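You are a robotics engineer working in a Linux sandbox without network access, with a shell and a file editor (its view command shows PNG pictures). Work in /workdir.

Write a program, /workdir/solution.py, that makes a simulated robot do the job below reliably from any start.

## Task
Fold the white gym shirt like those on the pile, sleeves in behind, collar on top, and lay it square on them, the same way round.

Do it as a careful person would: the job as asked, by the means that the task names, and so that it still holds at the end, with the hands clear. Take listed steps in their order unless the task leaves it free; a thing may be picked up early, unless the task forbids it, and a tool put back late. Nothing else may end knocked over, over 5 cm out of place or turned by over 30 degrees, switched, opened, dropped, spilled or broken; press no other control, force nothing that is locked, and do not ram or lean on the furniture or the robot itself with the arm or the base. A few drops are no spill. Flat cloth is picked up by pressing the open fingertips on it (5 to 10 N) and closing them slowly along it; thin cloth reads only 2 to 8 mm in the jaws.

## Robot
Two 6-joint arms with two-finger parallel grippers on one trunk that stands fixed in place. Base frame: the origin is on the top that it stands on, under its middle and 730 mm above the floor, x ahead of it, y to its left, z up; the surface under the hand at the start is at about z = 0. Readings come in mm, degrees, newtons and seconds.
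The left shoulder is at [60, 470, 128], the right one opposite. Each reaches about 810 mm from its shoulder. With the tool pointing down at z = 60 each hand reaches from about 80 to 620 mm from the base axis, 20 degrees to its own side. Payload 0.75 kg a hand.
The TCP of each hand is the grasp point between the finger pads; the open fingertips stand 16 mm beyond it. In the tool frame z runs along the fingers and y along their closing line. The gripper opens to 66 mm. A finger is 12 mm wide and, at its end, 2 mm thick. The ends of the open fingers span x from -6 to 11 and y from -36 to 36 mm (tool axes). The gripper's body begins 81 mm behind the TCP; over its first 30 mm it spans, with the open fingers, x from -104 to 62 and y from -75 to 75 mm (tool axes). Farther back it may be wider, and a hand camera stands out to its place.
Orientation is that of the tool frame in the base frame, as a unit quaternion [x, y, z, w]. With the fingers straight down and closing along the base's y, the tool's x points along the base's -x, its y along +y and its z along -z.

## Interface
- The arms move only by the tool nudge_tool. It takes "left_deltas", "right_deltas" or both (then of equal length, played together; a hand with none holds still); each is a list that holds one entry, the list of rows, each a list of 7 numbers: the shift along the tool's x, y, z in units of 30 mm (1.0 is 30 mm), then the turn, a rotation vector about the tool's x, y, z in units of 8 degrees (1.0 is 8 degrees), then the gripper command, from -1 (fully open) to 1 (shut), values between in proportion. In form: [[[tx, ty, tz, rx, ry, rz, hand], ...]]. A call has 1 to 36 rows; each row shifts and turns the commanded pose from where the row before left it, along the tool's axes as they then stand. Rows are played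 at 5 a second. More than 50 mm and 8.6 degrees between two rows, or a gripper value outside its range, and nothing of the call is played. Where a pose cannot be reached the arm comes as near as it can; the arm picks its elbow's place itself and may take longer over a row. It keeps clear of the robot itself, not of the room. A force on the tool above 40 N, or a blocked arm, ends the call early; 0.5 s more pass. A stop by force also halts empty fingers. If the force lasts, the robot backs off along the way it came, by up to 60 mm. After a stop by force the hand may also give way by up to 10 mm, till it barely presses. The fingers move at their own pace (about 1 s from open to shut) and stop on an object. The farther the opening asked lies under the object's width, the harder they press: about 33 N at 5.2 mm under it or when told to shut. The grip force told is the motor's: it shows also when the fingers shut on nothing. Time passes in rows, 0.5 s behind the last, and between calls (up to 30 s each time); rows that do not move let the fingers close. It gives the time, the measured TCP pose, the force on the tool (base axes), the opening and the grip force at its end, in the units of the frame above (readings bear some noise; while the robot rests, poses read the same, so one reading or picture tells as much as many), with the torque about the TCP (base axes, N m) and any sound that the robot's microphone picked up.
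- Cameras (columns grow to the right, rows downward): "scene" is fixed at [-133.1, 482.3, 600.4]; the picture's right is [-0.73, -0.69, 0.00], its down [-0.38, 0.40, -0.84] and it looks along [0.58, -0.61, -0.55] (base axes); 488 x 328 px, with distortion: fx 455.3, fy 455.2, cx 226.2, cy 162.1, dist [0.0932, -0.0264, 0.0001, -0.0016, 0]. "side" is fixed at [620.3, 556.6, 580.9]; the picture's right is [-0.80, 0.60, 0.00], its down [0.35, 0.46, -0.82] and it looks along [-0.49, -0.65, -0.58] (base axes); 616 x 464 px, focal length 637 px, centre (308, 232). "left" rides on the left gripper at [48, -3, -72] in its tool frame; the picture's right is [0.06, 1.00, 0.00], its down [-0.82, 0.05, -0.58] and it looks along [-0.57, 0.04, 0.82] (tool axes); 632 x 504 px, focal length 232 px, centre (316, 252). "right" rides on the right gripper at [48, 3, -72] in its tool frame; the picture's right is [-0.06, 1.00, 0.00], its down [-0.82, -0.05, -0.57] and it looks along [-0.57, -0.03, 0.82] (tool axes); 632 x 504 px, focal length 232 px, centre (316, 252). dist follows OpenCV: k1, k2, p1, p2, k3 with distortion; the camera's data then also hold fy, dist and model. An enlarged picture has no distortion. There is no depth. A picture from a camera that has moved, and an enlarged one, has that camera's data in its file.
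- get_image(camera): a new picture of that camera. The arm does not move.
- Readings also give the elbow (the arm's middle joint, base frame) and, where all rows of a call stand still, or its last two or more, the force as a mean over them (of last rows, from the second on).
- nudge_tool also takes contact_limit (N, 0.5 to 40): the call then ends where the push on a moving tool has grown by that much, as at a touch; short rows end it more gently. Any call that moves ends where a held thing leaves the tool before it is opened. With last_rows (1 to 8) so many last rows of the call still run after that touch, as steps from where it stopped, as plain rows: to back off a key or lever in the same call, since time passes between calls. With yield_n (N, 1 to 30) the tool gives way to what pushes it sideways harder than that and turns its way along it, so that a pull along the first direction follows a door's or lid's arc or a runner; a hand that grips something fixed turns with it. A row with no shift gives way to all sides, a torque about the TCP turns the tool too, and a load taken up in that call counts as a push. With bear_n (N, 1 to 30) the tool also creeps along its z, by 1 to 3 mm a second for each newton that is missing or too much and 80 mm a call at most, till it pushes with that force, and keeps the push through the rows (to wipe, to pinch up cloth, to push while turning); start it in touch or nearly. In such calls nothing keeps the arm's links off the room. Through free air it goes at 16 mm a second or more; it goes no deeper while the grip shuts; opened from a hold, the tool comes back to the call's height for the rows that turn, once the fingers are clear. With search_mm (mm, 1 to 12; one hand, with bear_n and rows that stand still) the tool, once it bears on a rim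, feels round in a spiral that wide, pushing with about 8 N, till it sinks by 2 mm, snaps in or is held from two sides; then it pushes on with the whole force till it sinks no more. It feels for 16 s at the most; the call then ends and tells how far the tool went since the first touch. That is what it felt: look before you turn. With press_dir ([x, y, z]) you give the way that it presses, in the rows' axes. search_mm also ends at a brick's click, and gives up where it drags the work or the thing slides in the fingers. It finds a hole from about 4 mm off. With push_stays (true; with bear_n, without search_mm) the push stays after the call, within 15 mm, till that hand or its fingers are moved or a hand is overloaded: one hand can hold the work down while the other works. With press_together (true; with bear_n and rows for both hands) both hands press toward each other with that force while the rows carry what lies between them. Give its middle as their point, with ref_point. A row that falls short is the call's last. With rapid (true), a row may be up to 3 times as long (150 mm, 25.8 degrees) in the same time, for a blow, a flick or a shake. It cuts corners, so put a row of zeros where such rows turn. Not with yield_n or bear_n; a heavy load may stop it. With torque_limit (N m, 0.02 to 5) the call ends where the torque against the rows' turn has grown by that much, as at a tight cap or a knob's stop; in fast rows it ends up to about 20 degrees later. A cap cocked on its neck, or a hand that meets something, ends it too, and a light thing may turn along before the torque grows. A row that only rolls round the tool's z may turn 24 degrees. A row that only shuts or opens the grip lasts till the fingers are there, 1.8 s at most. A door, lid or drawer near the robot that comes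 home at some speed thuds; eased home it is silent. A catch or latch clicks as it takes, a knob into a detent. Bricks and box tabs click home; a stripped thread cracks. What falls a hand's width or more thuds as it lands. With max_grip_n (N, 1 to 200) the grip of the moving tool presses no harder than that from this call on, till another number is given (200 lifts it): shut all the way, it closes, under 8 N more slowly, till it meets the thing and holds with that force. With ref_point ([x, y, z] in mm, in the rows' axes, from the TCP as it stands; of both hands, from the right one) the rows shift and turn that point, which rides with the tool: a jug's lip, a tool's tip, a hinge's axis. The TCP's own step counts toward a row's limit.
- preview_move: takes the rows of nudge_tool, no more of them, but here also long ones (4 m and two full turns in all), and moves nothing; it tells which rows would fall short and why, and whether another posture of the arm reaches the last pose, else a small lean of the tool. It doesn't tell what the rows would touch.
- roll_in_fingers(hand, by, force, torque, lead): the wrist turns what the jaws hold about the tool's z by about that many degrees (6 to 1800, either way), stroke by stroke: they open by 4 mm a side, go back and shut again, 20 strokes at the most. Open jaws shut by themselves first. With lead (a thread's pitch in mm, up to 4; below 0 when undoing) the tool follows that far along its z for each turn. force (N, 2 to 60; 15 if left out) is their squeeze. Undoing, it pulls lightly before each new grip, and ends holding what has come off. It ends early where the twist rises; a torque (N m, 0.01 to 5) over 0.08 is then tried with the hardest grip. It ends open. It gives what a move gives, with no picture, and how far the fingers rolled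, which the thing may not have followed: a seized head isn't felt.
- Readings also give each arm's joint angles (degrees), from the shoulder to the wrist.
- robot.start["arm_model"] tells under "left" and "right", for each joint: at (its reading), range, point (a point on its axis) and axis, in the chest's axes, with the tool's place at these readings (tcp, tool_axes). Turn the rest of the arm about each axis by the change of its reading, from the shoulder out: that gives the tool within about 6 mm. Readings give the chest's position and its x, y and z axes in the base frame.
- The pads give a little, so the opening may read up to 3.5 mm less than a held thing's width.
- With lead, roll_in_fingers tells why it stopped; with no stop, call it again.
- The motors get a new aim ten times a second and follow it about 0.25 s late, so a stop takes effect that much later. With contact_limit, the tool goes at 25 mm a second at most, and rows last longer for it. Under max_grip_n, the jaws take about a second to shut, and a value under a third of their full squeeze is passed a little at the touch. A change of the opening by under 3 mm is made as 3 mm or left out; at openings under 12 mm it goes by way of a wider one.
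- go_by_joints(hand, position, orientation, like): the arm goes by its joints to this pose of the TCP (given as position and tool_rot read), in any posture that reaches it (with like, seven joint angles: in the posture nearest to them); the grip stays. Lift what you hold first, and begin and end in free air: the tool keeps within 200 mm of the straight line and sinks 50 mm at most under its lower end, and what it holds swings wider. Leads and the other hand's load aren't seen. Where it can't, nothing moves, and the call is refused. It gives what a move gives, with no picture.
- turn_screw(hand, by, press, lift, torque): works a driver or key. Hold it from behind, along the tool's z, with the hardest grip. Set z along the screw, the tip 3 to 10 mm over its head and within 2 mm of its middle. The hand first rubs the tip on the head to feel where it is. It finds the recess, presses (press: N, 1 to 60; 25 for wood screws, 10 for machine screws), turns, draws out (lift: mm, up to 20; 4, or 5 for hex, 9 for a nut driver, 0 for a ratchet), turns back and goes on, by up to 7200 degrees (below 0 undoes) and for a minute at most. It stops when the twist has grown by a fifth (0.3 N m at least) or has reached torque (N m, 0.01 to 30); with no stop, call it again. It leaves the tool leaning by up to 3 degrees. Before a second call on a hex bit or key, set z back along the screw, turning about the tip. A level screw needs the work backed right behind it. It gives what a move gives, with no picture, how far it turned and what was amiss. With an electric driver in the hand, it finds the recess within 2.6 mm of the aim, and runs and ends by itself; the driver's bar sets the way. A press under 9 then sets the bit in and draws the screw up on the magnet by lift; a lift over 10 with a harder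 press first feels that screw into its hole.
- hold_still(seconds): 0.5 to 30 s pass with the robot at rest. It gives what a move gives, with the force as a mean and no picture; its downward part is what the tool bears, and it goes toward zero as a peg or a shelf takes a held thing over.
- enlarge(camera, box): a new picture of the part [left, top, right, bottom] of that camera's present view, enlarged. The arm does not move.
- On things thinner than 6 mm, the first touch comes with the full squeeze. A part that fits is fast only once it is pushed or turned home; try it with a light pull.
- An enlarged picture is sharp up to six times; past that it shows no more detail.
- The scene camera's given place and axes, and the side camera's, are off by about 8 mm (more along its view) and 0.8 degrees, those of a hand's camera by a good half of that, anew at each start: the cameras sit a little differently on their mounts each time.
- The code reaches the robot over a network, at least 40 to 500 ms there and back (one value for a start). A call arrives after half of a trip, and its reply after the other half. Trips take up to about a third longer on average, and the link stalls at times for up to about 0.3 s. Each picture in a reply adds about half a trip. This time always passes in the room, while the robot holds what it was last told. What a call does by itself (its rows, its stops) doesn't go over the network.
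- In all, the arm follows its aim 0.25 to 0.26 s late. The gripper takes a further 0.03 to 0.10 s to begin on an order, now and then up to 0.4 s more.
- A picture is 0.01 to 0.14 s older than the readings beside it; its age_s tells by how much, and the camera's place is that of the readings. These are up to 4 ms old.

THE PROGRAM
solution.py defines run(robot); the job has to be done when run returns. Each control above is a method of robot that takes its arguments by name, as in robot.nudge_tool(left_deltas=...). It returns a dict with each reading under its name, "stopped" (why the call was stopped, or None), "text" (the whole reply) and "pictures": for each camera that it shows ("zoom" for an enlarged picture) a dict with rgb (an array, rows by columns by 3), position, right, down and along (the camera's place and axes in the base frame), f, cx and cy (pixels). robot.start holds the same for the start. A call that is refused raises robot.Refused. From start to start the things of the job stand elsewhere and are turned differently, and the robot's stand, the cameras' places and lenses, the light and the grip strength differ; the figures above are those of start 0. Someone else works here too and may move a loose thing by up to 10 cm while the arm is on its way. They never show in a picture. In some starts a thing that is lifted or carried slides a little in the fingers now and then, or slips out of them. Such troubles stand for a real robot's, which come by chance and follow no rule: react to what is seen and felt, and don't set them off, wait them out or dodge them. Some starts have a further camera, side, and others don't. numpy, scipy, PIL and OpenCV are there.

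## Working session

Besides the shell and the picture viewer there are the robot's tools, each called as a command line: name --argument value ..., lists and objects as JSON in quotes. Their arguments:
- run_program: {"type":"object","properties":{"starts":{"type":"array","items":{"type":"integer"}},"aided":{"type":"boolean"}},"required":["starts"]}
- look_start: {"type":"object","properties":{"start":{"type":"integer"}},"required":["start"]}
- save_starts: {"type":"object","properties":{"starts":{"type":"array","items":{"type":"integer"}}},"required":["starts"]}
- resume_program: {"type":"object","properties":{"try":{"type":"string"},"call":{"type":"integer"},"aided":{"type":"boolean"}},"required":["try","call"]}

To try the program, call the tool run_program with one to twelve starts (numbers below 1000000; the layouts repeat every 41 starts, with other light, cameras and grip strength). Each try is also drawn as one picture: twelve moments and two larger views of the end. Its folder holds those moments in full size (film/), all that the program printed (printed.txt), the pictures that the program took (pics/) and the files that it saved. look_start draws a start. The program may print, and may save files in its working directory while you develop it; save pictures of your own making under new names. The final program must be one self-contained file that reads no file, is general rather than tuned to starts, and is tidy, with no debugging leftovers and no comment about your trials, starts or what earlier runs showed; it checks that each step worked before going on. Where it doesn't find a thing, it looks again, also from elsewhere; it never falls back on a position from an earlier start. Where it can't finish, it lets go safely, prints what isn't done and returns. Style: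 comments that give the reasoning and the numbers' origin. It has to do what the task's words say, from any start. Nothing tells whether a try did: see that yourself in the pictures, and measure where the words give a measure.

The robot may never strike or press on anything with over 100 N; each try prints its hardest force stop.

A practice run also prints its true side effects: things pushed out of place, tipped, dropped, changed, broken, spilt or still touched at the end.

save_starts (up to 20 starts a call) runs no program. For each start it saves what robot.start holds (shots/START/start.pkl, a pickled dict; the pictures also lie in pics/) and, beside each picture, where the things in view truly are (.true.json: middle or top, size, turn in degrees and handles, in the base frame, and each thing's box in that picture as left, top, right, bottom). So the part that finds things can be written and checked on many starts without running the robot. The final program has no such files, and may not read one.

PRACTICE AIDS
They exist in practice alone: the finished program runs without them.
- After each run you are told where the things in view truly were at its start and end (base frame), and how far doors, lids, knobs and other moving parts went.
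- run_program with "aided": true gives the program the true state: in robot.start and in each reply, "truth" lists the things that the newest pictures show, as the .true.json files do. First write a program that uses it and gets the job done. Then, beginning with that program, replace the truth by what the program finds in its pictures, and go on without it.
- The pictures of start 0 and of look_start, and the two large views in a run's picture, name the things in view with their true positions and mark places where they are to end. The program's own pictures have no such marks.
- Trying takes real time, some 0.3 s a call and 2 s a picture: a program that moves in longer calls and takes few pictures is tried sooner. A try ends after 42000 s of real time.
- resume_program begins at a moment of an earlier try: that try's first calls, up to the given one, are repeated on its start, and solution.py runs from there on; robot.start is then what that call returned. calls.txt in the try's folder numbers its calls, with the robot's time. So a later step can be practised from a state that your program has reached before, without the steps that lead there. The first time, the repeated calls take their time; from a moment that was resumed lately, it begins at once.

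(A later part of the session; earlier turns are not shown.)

```bash
cd /workdir && sed -n 244,345p p4_job.py
```

```text
        The hands press near the points in best, at most aside from the shirt's middle line."""
        for _ in range(2):
            outline = self.outline()
            goal = plan_spot(self.table, outline, self.pose, turn, needs)
            if goal is None:
                return
            path = plan_path(self.table, outline, self.pose, goal)
            spots = np.array([spot for spot in product(np.arange(35, 450, 10.0), np.arange(-aside, aside + 1, 10.0))
                              if cv2.pointPolygonTest(outline.astype(np.float32), spot, True) > 28])
            contacts = {h: plan_contact(self.arms[h], path, best[h], spots) for h in HANDS}
            print('slide', self.pose, '->', goal, contacts, len(path))  # DEV
            self.drag(path, contacts, 20.0, 5.0)

    def nip(self, steps, outward, least):
        """Presses the open fingers on the steps and shuts them; returns the hands that caught too little.

        The inner finger stands still while the outer one sweeps the edge up to it, for a finger
        that moved on the cloth would pull the whole shirt along."""
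        self.press(steps, PINCH_N)
        tracks = {}
        for hand in steps:
            tip, axes, opening = self.rig.step(hand)
            shut = (tip - across(axes, outward) * opening / 2 * (1, 1, -1), axes, 0.0)
            tracks[hand] = line(self.rig.step(hand), shut, 4) + [shut] * 2
        self.rig.play(tracks, bear_n=PINCH_N)
        print('PINCH', {h: self.arms[h].width for h in steps})  # DEV
        missed = [h for h in steps if self.arms[h].width < least]
        if missed:
            self.rig.play(self.release(missed))
        return missed

    def pinch(self, grips, axes, outward, jaws, correct=(1, 1), floor=0.0):
        """Pinches up the cloth just outside the grips (points of the shirt, which lies on the level floor).

        correct tells whether a last look from close by corrects the aim along the jaws' way and across it."""
        hands, shifts, frame = list(grips), None, (0, 0, outward)
        for further, least in ATTEMPTS:
            steps = {}
            for h in hands:
                out = across(axes[h], outward) * (jaws + further) / 2
                spot = place(self.pose, grips[h]) + out[:2] - heading(outward) * further / 2
                steps[h] = (at_height(spot, floor + max(self.radius - abs(out[2]), abs(out[2]))), axes[h], jaws + further)
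            self.rig.travel({h: backed(steps[h], ABOVE) for h in hands}, height=floor + (30 if further else 80))
            if any(correct):
                shifts = shifts or self.offsets(grips, 100)
                for h in hands:
                    steps[h][0][:2] += place(frame, unplace(frame, shifts[h]) * correct)
            hands = self.nip(steps, outward, least)
            if not hands:
                return
        self.look(self.release(grips), hands=list(grips))
        raise Again("the cloth cannot be pinched")

    def release(self, hands, opening=26.0):
        """Tracks that open the jaws and draw the fingers out from the cloth."""
        tracks = {}
        for hand in hands:
            opened = (*self.rig.step(hand)[:2], opening)
            tracks[hand] = [opened] + line(opened, backed(opened, 55), 3)
        return tracks

    def fold(self, grips, landings, way, arc, correct=(1, 1)):
        """Turns an edge over, from the grips to the landings; returns the tracks that let go of it.

        way is the bearing, on the shirt, from the fold to that edge."""
        outward = self.pose[2] + way

        def track(hand, hold, shares):
            return fold_track(place(self.pose, grips[hand]), place(self.pose, landings[hand]), hold, outward, arc,
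                              1 if hand == "left" else -1, shares)

        holds = plan_hands({h: self.arms[h] for h in grips}, self.table, outward, arc, track)
        tracks = {h: track(h, holds[h], np.linspace(0, 1, arc.rows + 1)) for h in grips}
        for h, t in tracks.items(): print('fold', h, t[0][0], t[-1][0], 'yaw %.0f lean %.0f roll %.0f +%.0f' % (wrap(bearing(-t[0][1][:2, 0]) - outward), np.degrees(np.arccos(-t[0][1][2, 2])), *holds[h][1:]), 'slack %.0f head %.0f' % (min(self.arms[h].slack(*s[:2]) for s in t), min(self.table.headroom(*s[:2]) for s in t)))  # DEV
        self.pinch(grips, {h: steps[0][1] for h, steps in tracks.items()}, outward, arc.jaws, correct)
        # The last two steps have a call of their own, so that the hands land without lag.
        ran = self.rig.play({h: steps[1:-2] for h, steps in tracks.items()})
        reached = int(np.argmin([sum(np.linalg.norm(tracks[h][k][0] - self.arms[h].pose[0]) for h in grips)
                                 for k in range(arc.rows + 1)]))
        empty = [h for h in grips if self.arms[h].width < HELD]
        if empty and (ran or reached < 0.6 * arc.rows):
            # A corner that was never lifted, or slips before the top of the arc, stays on its own
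            # side, so the other is laid back too.
            self.rig.play({h: [backed(step, 40 if h in empty else 8) for step in steps[reached::-1]]
                           for h, steps in tracks.items()})
            self.look(self.release(grips))
            raise Again("the cloth slips from the fingers")
        self.rig.play({h: steps[min(reached + 1, arc.rows - 1):] for h, steps in tracks.items()})
        return self.release(grips)

    # ------------------------------------------------------------ folding

    def side_grips(self, k):
        """The sleeve's tip and the hem's corner, so far in that the outer finger stands just off the cloth."""
        sign = (1, -1)[k]
        return {"left": (self.half[CUFF_HIGH] - (11, SIDE_ARC.jaws - 6)) * (1, sign),
                "right": (self.half[HEM] + (18, 8 - SIDE_ARC.jaws)) * (1, sign)}

    def crease(self, k):
        """How far from the middle, at hem and shoulder, a side is to be folded to give the pile's width.
```

```bash
cd /workdir && cat p3_plan.py
```

```text
# ---------------------------------------------------------------- planning

MARGIN = 25.0           # cloth is kept this far from other things where there is room
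FRONT = 85.0            # and this far ahead of the post and the arms' feet
UPRIGHT_REACH = 555.0   # up to this far from its shoulder a hand works upright with the elbow well bent
MOVED = 160.0           # a thing is sought this far round its last place: 10 cm and a margin
ABOVE = 65.0            # from this far over a pinch the hand's camera checks the cloth


def backed(step, distance):
    """The step with the hand drawn back along its fingers."""
    return step[0] - distance * step[1][:, 2], step[1], step[2]


def across(axes, outward):
    """The jaws' line of closing, from the inner finger to the one that lies toward the bearing outward."""
    return axes[:, 1] * np.sign(axes[:2, 1] @ heading(outward))


def beyond(value, limit, scale):
    """A cost that is 0 up to the limit and 1 a scale further on."""
    return (np.maximum(value - limit, 0) / scale) ** 2


def farthest(polygon, a, b):
    """The longest way that a corner of an outline goes between two poses."""
    return np.linalg.norm(place(a, polygon) - place(b, polygon), axis=1).max()


def plan_spot(table, polygon, now, turn, needs):
    """The pose near this turn at which a garment lies clear of all else and handy for the arms.

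    Each need (point of the garment, point of the base frame, least, most) bounds a distance.
    Returns None if the pose it has now is nearly as good."""
    rim = along_outline(polygon, 25.0)

    def cost(origins, extra):
        turned = (0, 0, turn + extra)
        room = table.room(origins[:, None] + place(turned, rim)).min(1)
        total = (extra / 10) ** 2 + beyond(-room, -MARGIN, 15) + beyond(-room, -MARGIN / 2, 3)
        total += beyond(-(origins[:, 0] + place(turned, rim)[:, 0].min()), -FRONT, 10)
        for point, centre, least, most in needs:
            distance = np.linalg.norm(origins + place(turned, point) - centre[:2], axis=1)
            total += beyond(distance, most, 30) + beyond(-distance, -least, 20)
        return total

    origins = PLAN_POINTS[40:190:2, 120:260:2].reshape(-1, 2)
    costs = {extra: cost(origins, extra) for extra in range(-30, 31, 5)}
    extra = min(costs, key=lambda e: costs[e].min())
    best = np.array([*origins[costs[extra].argmin()], turn + extra])
    if cost(now[None, :2], wrap(now[2] - turn))[0] < costs[extra].min() + 9 or farthest(polygon, now, best) < 25:
        return None
    return best


def plan_path(table, polygon, start, goal):
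    """Poses from start to goal, a row apart, on a curve that takes the garment round obstacles."""
    middle = (polygon.min(0) + polygon.max(0)) / 2
    rim = along_outline(polygon, 25.0) - middle
    a, b, turn = place(start, middle), place(goal, middle), wrap(goal[2] - start[2])
    bulges = np.stack(np.meshgrid(*[np.arange(-120, 121, 20.0)] * 2), -1).reshape(-1, 2)

    def poses(shares, bulge, delay):
        return (a + (b - a) * shares[:, None] + 4 * (shares * (1 - shares))[:, None] * bulge[..., None, :],
                start[2] + turn * (shares - delay * shares * (1 - shares)))

    options = []
    for delay in (0.0, -0.8, 0.8):
        middles, turns = poses(np.linspace(0, 1, 21), bulges, delay)
        rims = np.array([place((0, 0, t), rim) for t in turns])
        cost = beyond(-table.room(middles[:, :, None] + rims).min(2), -MARGIN, 8).mean(1)
        cost += (np.linalg.norm(bulges, axis=1) / 150) ** 2 + 0.1 * abs(delay)
        options.append((cost.min(), cost.argmin(), delay))
    _, index, delay = min(options)
    # At 4 degrees and 18 mm a row the cloth is dragged at about 0.1 m/s, too slowly to billow.
    rows = int(np.clip(max(abs(turn) / 4, (np.linalg.norm(b - a) + np.linalg.norm(bulges[index])) / 18), 4, 30))
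    middles, turns = poses(np.linspace(0, 1, rows + 1), bulges[index], delay)
    return [np.array([*place((*m, t), -middle), t]) for m, t in zip(middles, turns)]


def plan_contact(arm, path, best, spots):
    """The spot, as near as may be to the best one, by which a hand can drag a garment along a path."""
    ways = np.array([place(pose, spots) for pose in path])
    distance = np.linalg.norm(ways - arm.shoulder[:2], axis=2)
    post = np.linalg.norm(np.linspace(arm.shoulder[:2], ways, 15), axis=3).min((0, 1))
    return spots[np.argmin(beyond(distance.max(0), UPRIGHT_REACH, 60) + beyond(-distance.min(0), -240, 20)
                           + beyond(-post, -150, 5) + (((spots - best) / (30, 80)) ** 2).sum(1))]


def drag_track(arm, path, spot, creep, z, opening):
    """Steps that keep the fingertips on a spot of the garment and turn with it.

    Beyond its upright reach the hand leans outward; each degree gains it 3.4 mm."""
    points = np.array([place(pose, spot + creep * share) for pose, share in zip(path, np.linspace(0, 1, len(path)))])
    out = points - arm.shoulder[:2]
    azimuths = np.array([bearing(o) for o in out])
    turns = np.array([pose[2] for pose in path])
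    lacking = np.maximum(np.linalg.norm(out, axis=1) - UPRIGHT_REACH, 0)
    yaws = turns + np.average(azimuths - turns, weights=lacking + 5)
    leans = np.minimum(lacking / 3.4 / np.maximum(np.cos(np.radians(yaws - azimuths)), 0.5), 40)
    return [(at_height(p, z), tool(yaw, lean), opening) for p, yaw, lean in zip(points, yaws, leans)]


def hand_gap(a, b):
    """The gap between the bodies of the two grippers, along the line from one to the other."""
    way = (b[0] - a[0]) / np.linalg.norm(b[0] - a[0])
    return (b[0] @ way + (BODY @ b[1].T @ way).min()) - (a[0] @ way + (BODY @ a[1].T @ way).max())


def strain(arm, table, steps):
    """A cost for coming near the joints' limits or near obstacles on these steps."""
    return (beyond(-min(arm.slack(*step[:2]) for step in steps), -6, 2)
            + beyond(-min(table.headroom(*step[:2]) for step in steps), -20, 5)
            + beyond(-min(np.linalg.norm(arm.spine(step)[:, :2], axis=1).min() for step in steps), -150, 15))


def plan_hands(arms, table, outward, arc, track):
    """For each hand how to hold it in a fold whose pinch closes about along the bearing outward.

    A hold is (axes at the pinch, roll, added lean); track(hand, hold, shares) gives its steps. That
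    one is chosen which is nearest to upright, square and fully rolled while in reach and clear."""
    turns = [(arc.roll, 0), (arc.roll / 2, 0), (0, 0)] if arc.roll else [(0, 0), (0, 10), (0, 20)]
    options = {hand: [] for hand in arms}
    for hand, arm in arms.items():
        for side, skew, lean, turn in product((90, -90), (0, -15, 15, -30, 30), (0, 10, 20, 28, 35), turns):
            yaw = outward + side + skew
            hold = (tool(yaw, lean), *turn)
            steps = track(hand, hold, np.linspace(0, 1, 5))
            away = abs(wrap(yaw - bearing(steps[0][0] - arm.shoulder)))
            if away < 140:
                pinch = (steps[0][0] + at_height(heading(outward) * arc.jaws / 2, 0), *steps[0][1:])
                steps = [backed(pinch, ABOVE), pinch, *steps, backed(steps[-1], 45)]
                cost = (skew / arc.skew) ** 2 + (lean / 25) ** 2 + (arc.roll - turn[0]) / 9 + (turn[1] / 14) ** 2
                options[hand].append((cost + strain(arm, table, steps) + beyond(away, 90, 60), hold, steps))
        options[hand] = sorted(options[hand], key=lambda option: option[0])[:25]

    def total(choice):
        gap = min(map(hand_gap, choice[0][2], choice[1][2])) if len(choice) > 1 else np.inf
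        return sum(option[0] for option in choice) + beyond(-gap, -30, 8)

    return {hand: option[1] for hand, option in zip(arms, min(product(*options.values()), key=total))}


class Arc(NamedTuple):
    """How an edge is turned over."""
    jaws: float     # opening at the pinch
    dip: float      # tilt at the pinch: the outer finger stands on the table, the inner on cloth
    skew: float     # about how far the jaws may be out of square with the edge
    rise: float     # height, as a share of a half circle's
    rows: int
    roll: float     # how far the fingers roll to point back at the fold
    low: float      # height at which the edge is let go
    spread: float   # how far the hands part
    sweep: float    # how far both swing toward the left hand at the top


def fold_track(grip, landing, hold, outward, arc, side, shares):
    """Steps that turn a pinched edge over like a page, for the left hand (side 1) or the right (-1).

    The arc is slackened on the way up and down, where a taut flap would drag the rest along."""
    axes, roll, lean = hold
    grip, landing = at_height(grip, CLOTH_Z), at_height(landing, arc.low)
    sideways = at_height(heading(outward - 90), 0)
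    steps = []
    for share in shares:
        angle = np.pi * share
        radius = 1 - (0.08 if share < 0.5 else 0.05) * abs(np.sin(2 * angle))
        tip = grip + (landing - grip) * (1 - radius * np.cos(angle)) / 2
        tip += sideways * (side * arc.spread / 2 * min(3 * share, 1)
                           + arc.sweep * np.interp(share, (0.1, 0.55, 0.7, 0.97), (0, 1, 1, 0)))
        tip[2] += arc.rise * np.linalg.norm(landing - grip) / 2 * radius * np.sin(angle)
        leaned = axes @ rot_y(-lean * min(1.5 * share, 1))
        steps.append((tip, tipped(leaned, outward, roll * share - arc.dip * (1 - share)), 0.0))
    return steps


def view_step(arm, centre, swing=0.0, yaw=None, height=250.0):
    """Where a hand looks at a point of the table from its own side, over its fingers.

    The camera sees freely from 12 degrees behind the fingers' line to 34 ahead of it."""
    out = np.asarray(centre[:2]) - arm.shoulder[:2]
    yaw = (bearing(out) if yaw is None else yaw) + swing
    back = np.clip(np.linalg.norm(out) - 230, 60, 190)
    while True:
        tip = at_height(centre - back * heading(yaw), height)
        lean = np.clip(np.degrees(np.arctan2(back + 60, height + 80)) - 20, 0, 35)
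        if arm.slack(tip, tool(yaw, lean)) > 3 or back > 400:
            return tip, tool(yaw, lean), OPEN
        back += 15
```

```bash
cd /workdir && cat p2_vision.py
```

```text
# ---------------------------------------------------------------- pictures

# The plan view covers all that the arms can reach: x0, y0, cell size, cells along x and y.
PLAN_X, PLAN_Y, CELL, PLAN_SHAPE = -60.0, -720.0, 4.0, (225, 360)
PLAN_POINTS = np.stack(np.meshgrid(PLAN_X + CELL * np.arange(PLAN_SHAPE[0]),
                                   PLAN_Y + CELL * np.arange(PLAN_SHAPE[1]), indexing="ij"), -1)
CLOTH_Z = 2.0       # half the thickness of a shirt lying flat


def cell_of(points):
    index = np.round((np.asarray(points)[..., :2] - (PLAN_X, PLAN_Y)) / CELL).astype(int)
    return np.clip(index[..., 0], 0, PLAN_SHAPE[0] - 1), np.clip(index[..., 1], 0, PLAN_SHAPE[1] - 1)


def plan_mask(polygon):
    mask = np.zeros(PLAN_SHAPE, np.uint8)
    corners = (polygon - (PLAN_X, PLAN_Y))[:, ::-1] / CELL
    return cv2.fillPoly(mask, [np.round(corners * 16).astype(np.int32)], 1, shift=4) > 0


class View:
    """A hand camera's picture, sorted into white cloth, brown table top and the rest."""

    def __init__(self, picture, arm):
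        self.arm = arm
        self.f, self.centre = picture["f"], np.array([picture["cx"], picture["cy"]])
        axes = np.c_[picture["right"], picture["down"], picture["along"]] @ arm.mount[1].T
        axes = Rotation.from_matrix(axes).as_matrix()
        self.angles = arm.angles(picture["position"] - axes @ arm.mount[0], axes)
        self._sort(picture["rgb"].astype(np.float32))

    def camera(self, errors=None):
        errors = self.arm.errors if errors is None else errors
        return self.arm.camera(self.arm.links(self.angles + errors[:6])[2], errors)

    def pixels(self, points):
        """Columns and rows of base frame points; far off the picture for those behind it."""
        position, axes = self.camera()
        local = (points - position) @ axes
        return np.where(local[..., 2:] > 1, self.f * local[..., :2] / np.maximum(local[..., 2:], 1)
                        + self.centre - 0.5, -1e4).astype(np.float32)

    def sample(self, image, points):
        where = self.pixels(points)
        return cv2.remap(image.astype(np.float32), where[..., 0], where[..., 1], cv2.INTER_LINEAR)

    def plan(self, image, z):
        """An image of this view as it falls on the level z."""
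        return self.sample(image, np.dstack([PLAN_POINTS, np.full(PLAN_SHAPE, z)]))

    def shows(self, points, z):
        """Which points on the level z are in the picture, not hidden and near enough to be sharp."""
        points = np.c_[points, np.full(len(points), z)]
        near = np.linalg.norm(points - self.camera()[0], axis=1) < 2.5 * self.f
        return near & (self.sample(self.clear, points[None])[0] > 0.9)

    def _sort(self, rgb):
        # Exposure and colour cast differ, so all is judged against the cloth's own white: the
        # brightest part of what lies well within the arms' reach, which leaves out walls and floor.
        smooth = cv2.GaussianBlur(rgb, (0, 0), 1.0) + 3.0
        reach = at_height((0, 0), 0) + np.dstack([PLAN_POINTS[35:165:2, 65:295:2], np.zeros((65, 115))])
        seen = self.sample(smooth, reach).reshape(-1, 3)
        seen = seen[seen[:, 0] > 0]
        if len(seen) < 50:
            seen = smooth.reshape(-1, 3)
        least = seen.min(1)
        white = np.median(seen[least >= 0.8 * np.percentile(least, 99)], axis=0)
        self.light = smooth[..., 2] / white[2]
        warmth = smooth[..., 0] / white[0] / self.light
        # Against that white the wood has 1.5 to 2 times as much red as blue, the black robot and
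        # shaded cloth about as much; the robot stays under a third of the brightness.
        self.cloth = (self.light > 0.45) & (warmth > 0.8) & (warmth < 1.2)
        self.table = ndimage.binary_opening((warmth > 1.27) & (self.light < 0.5)
                                            & (smooth[..., 0] > 0.13 * white[0]), np.ones((3, 3)))
        self.clear = ndimage.binary_erosion(ndimage.binary_closing(self.cloth | self.table, iterations=3),
                                            iterations=7)
        # Glare turns the wood grey or white but never blue or green: that is some other thing.
        green = smooth[..., 1] / white[1] / (self.light * (1 + warmth) / 2)
        self.thing = ndimage.binary_opening(((warmth < 0.75) | (np.abs(green - 1) > 0.3))
                                            & (smooth / white > 0.2).any(2), np.ones((3, 3)))
        self._trace(cv2.GaussianBlur(rgb[..., 2], (0, 0), 0.7))

    def _trace(self, blue):
        """Finds, to a part of a pixel, the edges where cloth ends on bare table."""
        mask = self.cloth.astype(np.uint8)
        outlines = cv2.findContours(mask, cv2.RETR_EXTERNAL, cv2.CHAIN_APPROX_NONE)[0]
        points = np.vstack([np.zeros((0, 2), int)] + [c[::3, 0] for c in outlines if len(c) > 40])
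        slope = np.gradient(cv2.GaussianBlur(mask.astype(np.float32), (0, 0), 2.0))
        out = -np.c_[slope[1][points[:, 1], points[:, 0]], slope[0][points[:, 1], points[:, 0]]]
        out /= np.linalg.norm(out, axis=1, keepdims=True) + 1e-9

        def across(image, offsets):
            where = points[:, None] + offsets[None, :, None] * out[:, None]
            return ndimage.map_coordinates(image, [where[..., 1], where[..., 0]], order=1)

        offsets = np.arange(-3.0, 4.1, 0.5)
        profile = across(blue, offsets)
        low, high = profile[:, -3:].mean(1, keepdims=True), profile[:, :3].mean(1, keepdims=True)
        edge = offsets[0] - 0.25 + 0.5 * np.clip((profile - low) / np.maximum(high - low, 1), 0, 1).sum(1)
        good = (across(self.table.astype(np.float32), np.array([4.0, 6.0])).min(1) > 0.5) & (high > 1.5 * low)[:, 0]
        pixels = (points + edge[:, None] * out)[good] + 0.5
        self.rays = np.c_[(pixels - self.centre) / self.f, np.ones(len(pixels))]
        self.outward = np.c_[out[good] / self.f, np.zeros(len(pixels))]

    def edge_points(self, z, errors=None, rays=None):
        """The edges as they fall on the level z, and the mm that a pixel spans there."""
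        position, axes = self.camera(errors)
        way = (self.rays if rays is None else rays) @ axes.T
        depth = (z - position[2]) / np.minimum(way[:, 2], -0.05)
        return position[:2] + way[:, :2] * depth[:, None], depth * np.linalg.norm(way, axis=1) / self.f


def votes(views, z):
    """Per cell of the plan, how many views show cloth and how many bare table on the level z."""
    return (sum(view.plan(view.cloth, z) for view in views), sum(view.plan(view.table, z) for view in views))


def search(views, polygon, z, turns, near=None, radius=0.0, without=None):
    """The pose at which an outline best covers cloth with bare table round it, and that share."""
    cloth, table = votes(views, z)
    evidence = ((cloth - table) / np.maximum(cloth + table, 1)).astype(np.float32)
    if without is not None:
        evidence[without] = 0
    evidence = cv2.resize(evidence, None, fx=0.5, fy=0.5, interpolation=cv2.INTER_AREA)
    middle = (polygon.min(0) + polygon.max(0)) / 2
    half = int(np.linalg.norm(polygon - middle, axis=1).max() / (2 * CELL)) + 5
    padded = cv2.copyMakeBorder(evidence, half, half, half, half, cv2.BORDER_CONSTANT)
    where = PLAN_POINTS[:2 * evidence.shape[0]:2, :2 * evidence.shape[1]:2] + CELL / 2
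    best = (-np.inf, None)
    for turn in turns:
        inside = np.zeros((2 * half + 1,) * 2, np.uint8)
        corners = place((0, 0, turn), polygon - middle)[:, ::-1] / (2 * CELL) + half
        cv2.fillPoly(inside, [np.round(corners).astype(np.int32)], 1)
        pattern = 2.0 * inside - cv2.dilate(inside, np.ones((9, 9), np.uint8))
        score = cv2.matchTemplate(padded, pattern.astype(np.float32), cv2.TM_CCORR) / np.abs(pattern).sum()
        if near is not None:
            score[np.linalg.norm(where - near, axis=2) > radius] = -np.inf
        peak = np.unravel_index(score.argmax(), score.shape)
        if score[peak] > best[0]:
            best = (float(score[peak]), np.array([*place((*where[peak], turn), -middle), turn]))
    return best[1], best[0]


def fit_outline(views, outline, guess, spread, z, gates, bulge=0.0, about=None, calibrate=False):
    """Least squares of the edges in the views against outline(values), a polygon on the level z.

    The values are held to their guess by spread; bulge is the radius of the edges' rounding. With
    about (a point and a radius), only the edges there count. With calibrate, the errors of the arms are found
    too. Returns the values and the share of the outline in view that edges bear out."""
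    arms = list(dict.fromkeys(view.arm for view in views)) if calibrate else []
    size = len(guess)
    x = np.concatenate([guess] + [arm.errors for arm in arms]).astype(float)
    centre = np.r_[guess, np.zeros(12 * len(arms))]
    spread = np.concatenate([spread] + [ARM_SPREAD] * len(arms))

    def errors(x, view):
        return x[size + 12 * arms.index(view.arm):][:12] if arms else None

    def counted(points):
        return True if about is None else np.linalg.norm(points - about[0], axis=1) < about[1]

    def sides(x):
        corners = outline(x[:size])
        run = np.roll(corners, -1, axis=0) - corners
        length = np.maximum(np.linalg.norm(run, axis=1), 1e-6)
        area = np.sum(corners[:, 0] * run[:, 1] - corners[:, 1] * run[:, 0])
        return corners, run, length, np.sign(area) * run[:, ::-1] * (1, -1) / length[:, None]

    for gate in gates:
        corners, run, length, normal = sides(x)
        matched = []
        for view in views:
            points, scale = view.edge_points(z, errors(x, view))
            out = view.edge_points(z, errors(x, view), view.rays + view.outward)[0] - points
            off = points[:, None] - corners
            off -= np.clip((off * run).sum(2) / length ** 2, 0, 1)[..., None] * run
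            # An edge only matches a side that faces the same way.
            distance = np.linalg.norm(off, axis=2) + 1e3 * ((out @ normal.T <= 0) | (length < 1))
            keep = (distance.min(1) < 2 * gate) & (scale < 6) & counted(points)
            side = distance.argmin(1)[keep]
            # A slanting line of sight grazes a rounded edge and meets its middle level farther out.
            position = view.camera(errors(x, view))[0]
            slant = ((points[keep] - position[:2]) * normal[side]).sum(1) / (position[2] - z)
            matched.append((view, view.rays[keep], side, scale[keep], bulge * (np.hypot(1, slant) - 1)))
        side, scale, graze = (np.concatenate([m[k] for m in matched]) for k in (2, 3, 4))

        def edges(x):
            return np.vstack([view.edge_points(z, errors(x, view), rays)[0] for view, rays, *_ in matched])

        def misfit(x, points):
            corners, _, _, normal = sides(x)
            return ((points - corners[side]) * normal[side]).sum(1) - graze

        points = edges(x)
        miss = misfit(x, points)
        slope = np.column_stack([(misfit(x + d, points if k < size else edges(x + d)) - miss) / 0.01
                                 for k, d in enumerate(0.01 * np.eye(len(x)))])
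        # Neighbouring edge points share their errors, so each counts as good to 2 px and 2 mm only.
        weight = np.clip(1 - (miss / (2 * gate)) ** 2, 0, 1) ** 2 / (4 * scale ** 2 + 4)
        x = x - np.linalg.solve(slope.T @ (weight[:, None] * slope) + np.diag(spread ** -2.0),
                                slope.T @ (weight * miss) + (x - centre) / spread ** 2)
    for k, arm in enumerate(arms):
        arm.errors = x[size + 12 * k:][:12]
    points = edges(x)
    rim = along_outline(outline(x[:size]), 10.0)
    shown = (sum(view.shows(rim, z) for view in views) > 0) & counted(rim)
    if not len(points) or shown.sum() < 5:
        return x[:size], 0.0
    return x[:size], float(np.mean(np.linalg.norm(rim[shown, None] - points, axis=2).min(1) < 1.5 * gates[-1]))


# How far the joints' zeros (degrees) and the camera's mount (mm, degrees) may be off: the wrist
# carries the 2 to 6 degrees that the robot's description gives, the large joints its few mm.
ARM_SPREAD = np.array([0.9, 0.5, 0.5, 2.2, 1.6, 1.9, 4.0, 4.0, 4.0, 0.4, 0.4, 0.4])

# The left half of a child's T-shirt, as a first guess that the pictures correct.
HEM, ARMPIT, CUFF_LOW, CUFF_HIGH, SHOULDER, NECK, COLLAR_TIP, NAPE_SIDE, NAPE = range(9)
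T_SHIRT = np.array([(0, 166), (262, 166), (247, 204), (341, 263), (400, 162),
                    (438, 68), (451, 53), (438, 29), (435, 0)], float)


def mirrored(half):
    return np.vstack([half, half[-2::-1] * (1, -1)])


def survey_shirt(views):
    """Finds the open shirt's pose and outline, and the errors of both arms along with them."""
    pose, cover = search(views, mirrored(T_SHIRT), CLOTH_Z, np.arange(-180, 180, 8))
    if cover < 0.3:
        return None
    # First the shirt keeps its shape while the cameras come into line; then its corners go free,
    # but for the hem's u and the nape's v, which define its frame.
    pose, _ = fit_outline(views, lambda p: place(p, mirrored(T_SHIRT)), pose, np.array([200.0, 200, 60]),
                          CLOTH_Z, (45, 35, 25, 15, 8), calibrate=True)
    spread = np.full(T_SHIRT.size, 6.0)
    spread[[0, -1]] = 1e-3
    values, borne = fit_outline(views, lambda p: place(p[:3], mirrored(p[3:].reshape(-1, 2))),
                                np.r_[pose, T_SHIRT.ravel()], np.r_[200, 200, 60, spread],
                                CLOTH_Z, (8, 5, 4, 3), calibrate=True)
    return (values[:3], values[3:].reshape(-1, 2)) if borne > 0.6 else None



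def folded_outline(half, sides=(None, None), end=(0.0, 0.0)):
    """What is left of the shirt's outline after folding.

    sides holds, for its left and right, None or the fold's distances from the middle at hem and
    shoulder; end holds the u at which each side begins."""
    parts = []
    for side, first in zip(sides, end):
        if side is None:
            parts.append(half)
            continue
        last = np.interp(side[1], half[[NECK, SHOULDER], 1], half[[NECK, SHOULDER], 0])
        parts.append(np.vstack([(first, np.interp(first, (0, last), side)), (last, side[1]), half[NECK:]]))
    return np.vstack([parts[0], parts[1][-2::-1] * (1, -1)])


def pile_outline(half, length, width):
    """A shirt folded to this size, about its middle."""
    top = half[COLLAR_TIP, 0]
    return folded_outline(half, [(width / 2,) * 2] * 2, (top - length,) * 2) - (top - length / 2, 0)


PILE_TOP = 42.0         # two folded shirts of eight to twelve layers each
PILE_RIM = 34.0         # the rounded rim of the upper one, which makes the pile's outline


def find_pile(views, half, near, radius, size=None, without=None):
    """The pose (middle, turn toward the collar) and the size of the pile's top shirt, or None."""
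    # Unless it is known, a shirt folded in half and to a little over half its width is looked for.
    guess = (half[COLLAR_TIP, 0] / 2, 1.1 * half[HEM, 1]) if size is None else size
    pose, cover = search(views, pile_outline(half, *guess), PILE_RIM, np.arange(0, 180, 6), near, radius, without)
    if cover < 0.3:
        return None
    # The neck's ribbing and opening make the collar's end the darker one.
    patch = np.stack(np.meshgrid(np.linspace(0.25, 0.37, 6) * guess[0], np.linspace(-30, 30, 12)), -1)
    darker = 0.0
    for view in views:
        ends = [np.dstack([place(pose, way * patch), np.full(patch.shape[:2], PILE_TOP)]) for way in (1, -1)]
        if min(view.sample(view.cloth, end).mean() for end in ends) > 0.7:
            darker += view.sample(view.light, ends[1]).mean() - view.sample(view.light, ends[0]).mean()
    pose[2] = wrap(pose[2] + (0 if darker > 0 else 180))
    give = 10.0 if size is None else 0.1
    values, borne = fit_outline(views, lambda p: place(p, pile_outline(half, *p[3:])), np.r_[pose, guess],
                                np.array([50, 50, 20, give, give]), PILE_RIM, (16, 10, 6, 5))
    return (values[:3], values[3:]) if borne > 0.4 else None


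class Table:
    """Where the table's top is free, and how high all else has to be passed."""

    # The post at the origin and the arms' feet, with their radii as the pictures show them.
    POST, FOOT = 55.0, 110.0
    THING = 80.0        # pictures from above give no heights: other things count as high as a basket
    TALL = 600.0        # the post, and the wall that the table's far edge stands against
    DROP = 1.0          # past its other edges a hand may go, but no cloth

    def __init__(self, views, shoulders):
        wood = votes(views, 0.0)[1] > 0.5
        labels, count = ndimage.label(ndimage.binary_opening(wood, np.ones((5, 5))))
        largest = labels == 1 + np.argmax(np.bincount(labels.ravel(), minlength=count + 2)[1:])
        corners = np.vstack([PLAN_POINTS[largest]] + [(PLAN_X, s[1]) for s in shoulders])
        self.top = plan_mask(cv2.convexHull(corners.astype(np.float32))[:, 0])
        self.fixed = np.where(self.top, 0.0, self.DROP)
        self.far = corners[:, 0].max()
        self.fixed[~self.top & (PLAN_POINTS[..., 0] > self.far - 60)] = self.TALL
        self.fixed[ndimage.binary_opening((sum(view.plan(view.thing, 0.0) for view in views) > 0.5) & ~wood,
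                                          np.ones((3, 3)))] = self.THING
        self.fixed[np.linalg.norm(PLAN_POINTS, axis=2) < self.POST] = self.TALL
        for shoulder in shoulders:
            self.fixed[np.linalg.norm(PLAN_POINTS - shoulder[:2], axis=2) < self.FOOT] = self.THING
        self.set_pile(None)

    def set_pile(self, polygon):
        self.height = self.fixed if polygon is None else np.where(plan_mask(polygon), PILE_TOP, self.fixed)
        free = self.height == 0
        self.distance = CELL * (ndimage.distance_transform_edt(free) - ndimage.distance_transform_edt(~free))
        self.height = ndimage.maximum_filter(self.height, 7)

    def room(self, points):
        """Distance to the nearest obstacle; below 0 inside one."""
        return self.distance[cell_of(points)]

    def headroom(self, tip, axes):
        """How far the gripper's body stays over the table and what stands on it."""
        body = tip + BODY @ axes.T
        return (body[:, 2] - self.height[cell_of(body)]).min()
```

```bash
cd /workdir && cat dev.py build.py rs.sh; ls runs | tail -30
```

```text
# ---------------------------------------------------------------- DEV ONLY
import pickle, time, contextlib, traceback
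np.set_printoptions(precision=1, suppress=True, linewidth=200)
class Spy:
    def __init__(s, robot):
        s._r = robot; s.start = robot.start; s.Refused = robot.Refused; s.n = 0; s.pics = []; s.t = 0; s.w0 = time.time(); s.truth = robot.start.get('truth')
    def __getattr__(s, name):
        if name == 'job': raise AttributeError
        def call(**kw):
            w = time.time(); r = getattr(s._r, name)(**kw); s.n += 1
            if r.get('truth'): s.truth = r['truth']
            if name in ('get_image', 'enlarge'):
                p = next(iter(r['pictures'].values())); j = getattr(s, 'job', None)
                s.pics.append((s.n, kw['camera'], dict(p, rgb=cv2.imencode('.png', p['rgb'])[1]), {k: np.copy(getattr(j, k)) if k != 'sides' else list(j.sides) for k in ('pose', 'sides', 'end', 'pile', 'size', 'half', 'package') if getattr(j, k, None) is not None}, [t for t in s.truth or [] if 'neck' in t]))
                t = s.pics[-1][-1]
                print('  #%d pic %s' % (s.n, kw['camera']), *([np.array(t[0]['own_corners']).round().astype(int).tolist(), t[0]['neck'], t[0].get('top_z')] if t and kw['camera'] == 'right' else [])); return r
            hs = [h for h in HANDS if h + '_deltas' in kw]
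            print('  #%d %s rows=%d %s t=%.1f (+%.1f) wall=%.0f' % (s.n, name, len(kw[hs[0] + '_deltas'][0]) if hs else 0,
                  {k: v for k, v in kw.items() if 'deltas' not in k}, r.get('t', 0), r.get('t', 0) - s.t, time.time() - s.w0),
                  *[l for l in r['text'].split('\n') if l.split(':')[0] not in r or l.startswith('stopped')])
            s.t = r.get('t', s.t); s.last = r
            return r
        return call
_call0 = Rig._call
def _call(self, told, options):
    ok = _call0(self, told, options); r = self.robot.last
    for h in told:
        a = self.arms[h]
        print('      %s tip %s err %s rot %s F %s w %.1f' % (h[0], a.pose[0], a.reading[0] - told[h][-1][0], turn_vector(a.reading[1] @ told[h][-1][1].T), np.array(r[h + '_ft_force']), a.width))
    return ok
Rig._call = _call
def report(self, tag):
    for t in getattr(self.robot, 'truth', None) or []:
        if 'neck' in t:
            print('R', tag, 'shirt c', unplace(self.pile, t['centre'][:2]).round(), t['centre'][2], 'corners', [[*unplace(self.pile, c[:2]).round().astype(int).tolist(), int(c[2])] for c in t['corners']], 'top', t['top_z'], 'neck', unplace(self.pile, t['neck'][:2]).round(), t['neck'][2])
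        elif 'folded' in t['name']:
            print('R', tag, 'pile', t['centre'][2], unplace(self.pile, t['centre'][:2]).round(), 'turn %.1f' % wrap(t['yaw'] + 90 - self.pile[2]))
Job.report = report
TEST = {}
def dev_show(self):
    self.rig.travel({"left": (np.array([*(self.pile[:2] + (60, 440)), 170]), tool(-100, 50), OPEN), "right": self.over_pile()}, height=140)
    self.snap(HANDS); self.report('end')
_fin = Job.finish
def _finish(self):
    try: _fin(self)
    finally: dev_show(self)
Job.finish = _finish
_pinch = Job.pinch
def _pinch2(self, grips, *a, **k):
    _pinch(self, grips, *a, **k); self.npinch = getattr(self, 'npinch', 0) + 1
    if TEST.get('lose', (0,))[0] == self.npinch:      # practice of the recovery: one hand lets go at once
        h = TEST['lose'][1]; self.rig.play(self.release([h]))
Job.pinch = _pinch2
_turn = Job.turn_in
def _turn2(self, k, grips, correct):
    if TEST.get('only') and TEST['only'][0] == k and len(grips) == 2: h = TEST.pop('only')[1]; grips = {h: grips[h]}
    _turn(self, k, grips, correct)
Job.turn_in = _turn2
_play = Rig.play
def _play2(self, tracks, **o):
    j = self.robot.job
    if TEST.get('drop') and j.package is not None and list(tracks) == ['right'] and not o and len(tracks['right']) > 7 and tracks['right'][0][2] == 0:
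        t = tracks['right']; n = TEST.pop('drop'); _play(self, {'right': t[:n]}); return _play(self, {'right': [(*t[n][:2], 15.0), (*t[n][:2], 0.0)][:1]}) and self.arms['right'].__setattr__('width', 0.0)
    return _play(self, tracks, **o)
Rig.play = _play2
_run = run
def run(robot):
    with open('log.txt', 'w', buffering=1) as f, contextlib.redirect_stdout(f):
        spy = Spy(robot)
        try: _run(spy)
        except Exception: traceback.print_exc(file=f)
        pickle.dump((robot.start, {h: a.errors for h, a in spy.job.arms.items()}, spy.pics), open('views.pkl', 'wb'))
        print('END t=%.0f wall=%.0f' % (spy.t, time.time() - spy.w0))
# usage: build.py [final]  -> solution.py = parts (+ dev + variants from variants.py)
import pickle,sys
parts=''.join(open(f).read() for f in ('p1_core.py','p2_vision.py','p3_plan.py','p4_job.py'))
if sys.argv[1:]==['final']:
    open('solution.py','w').write(''.join(l for l in parts.splitlines(True) if not l.rstrip().endswith('# DEV'))); sys.exit()
ns={}; exec(open('variants.py').read(),ns)
keys={}
for s,v in ns['VAR'].items():
    d=pickle.load(open(f'shots/{s}/start.pkl','rb')); keys[(d['left_position'][0],d['right_position'][1])]=v
src=parts+open('dev.py').read()+f"""
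VAR={keys!r}
_run2=run
def run(robot):
    v=VAR.get((robot.start['left_position'][0],robot.start['right_position'][1]),''); print(v)
    exec({ns.get('ALL','')!r}, globals()); exec(v, globals())
    _run2(robot)
"""
open('solution.py','w').write(src); print(list(ns['VAR']))
#!/bin/sh
# rs.sh RUN starts... : summary of logs
r=$1; shift
for s in "$@"; do echo "== $s"; grep -E "PINCH|stopped|short|reach|measure|END|Trace|Error|Not done" runs/${r}_start$s/log.txt | sed -e 's/measure.*->//' -e "s/nudge_tool.*wall=[0-9]*//" -e "s/; the commanded.*//" -e "s/'//g" -e 's/  */ /g' | cut -c1-130 | tr '\n' '|'; echo; done
024_start709
024_start759
024_start788
024_start837
024_start888
025_start709
026_start618
027_start709
028_start709
029_start709
030_start709
031_start618
032_start709
033_start618
034_start709
035_start618
036_start709
037_start618
039_start153130
039_start211732
039_start332269
039_start335595
039_start344196
039_start40007
039_start482713
039_start500501
039_start626596
039_start631224
039_start70708
039_start713140
```

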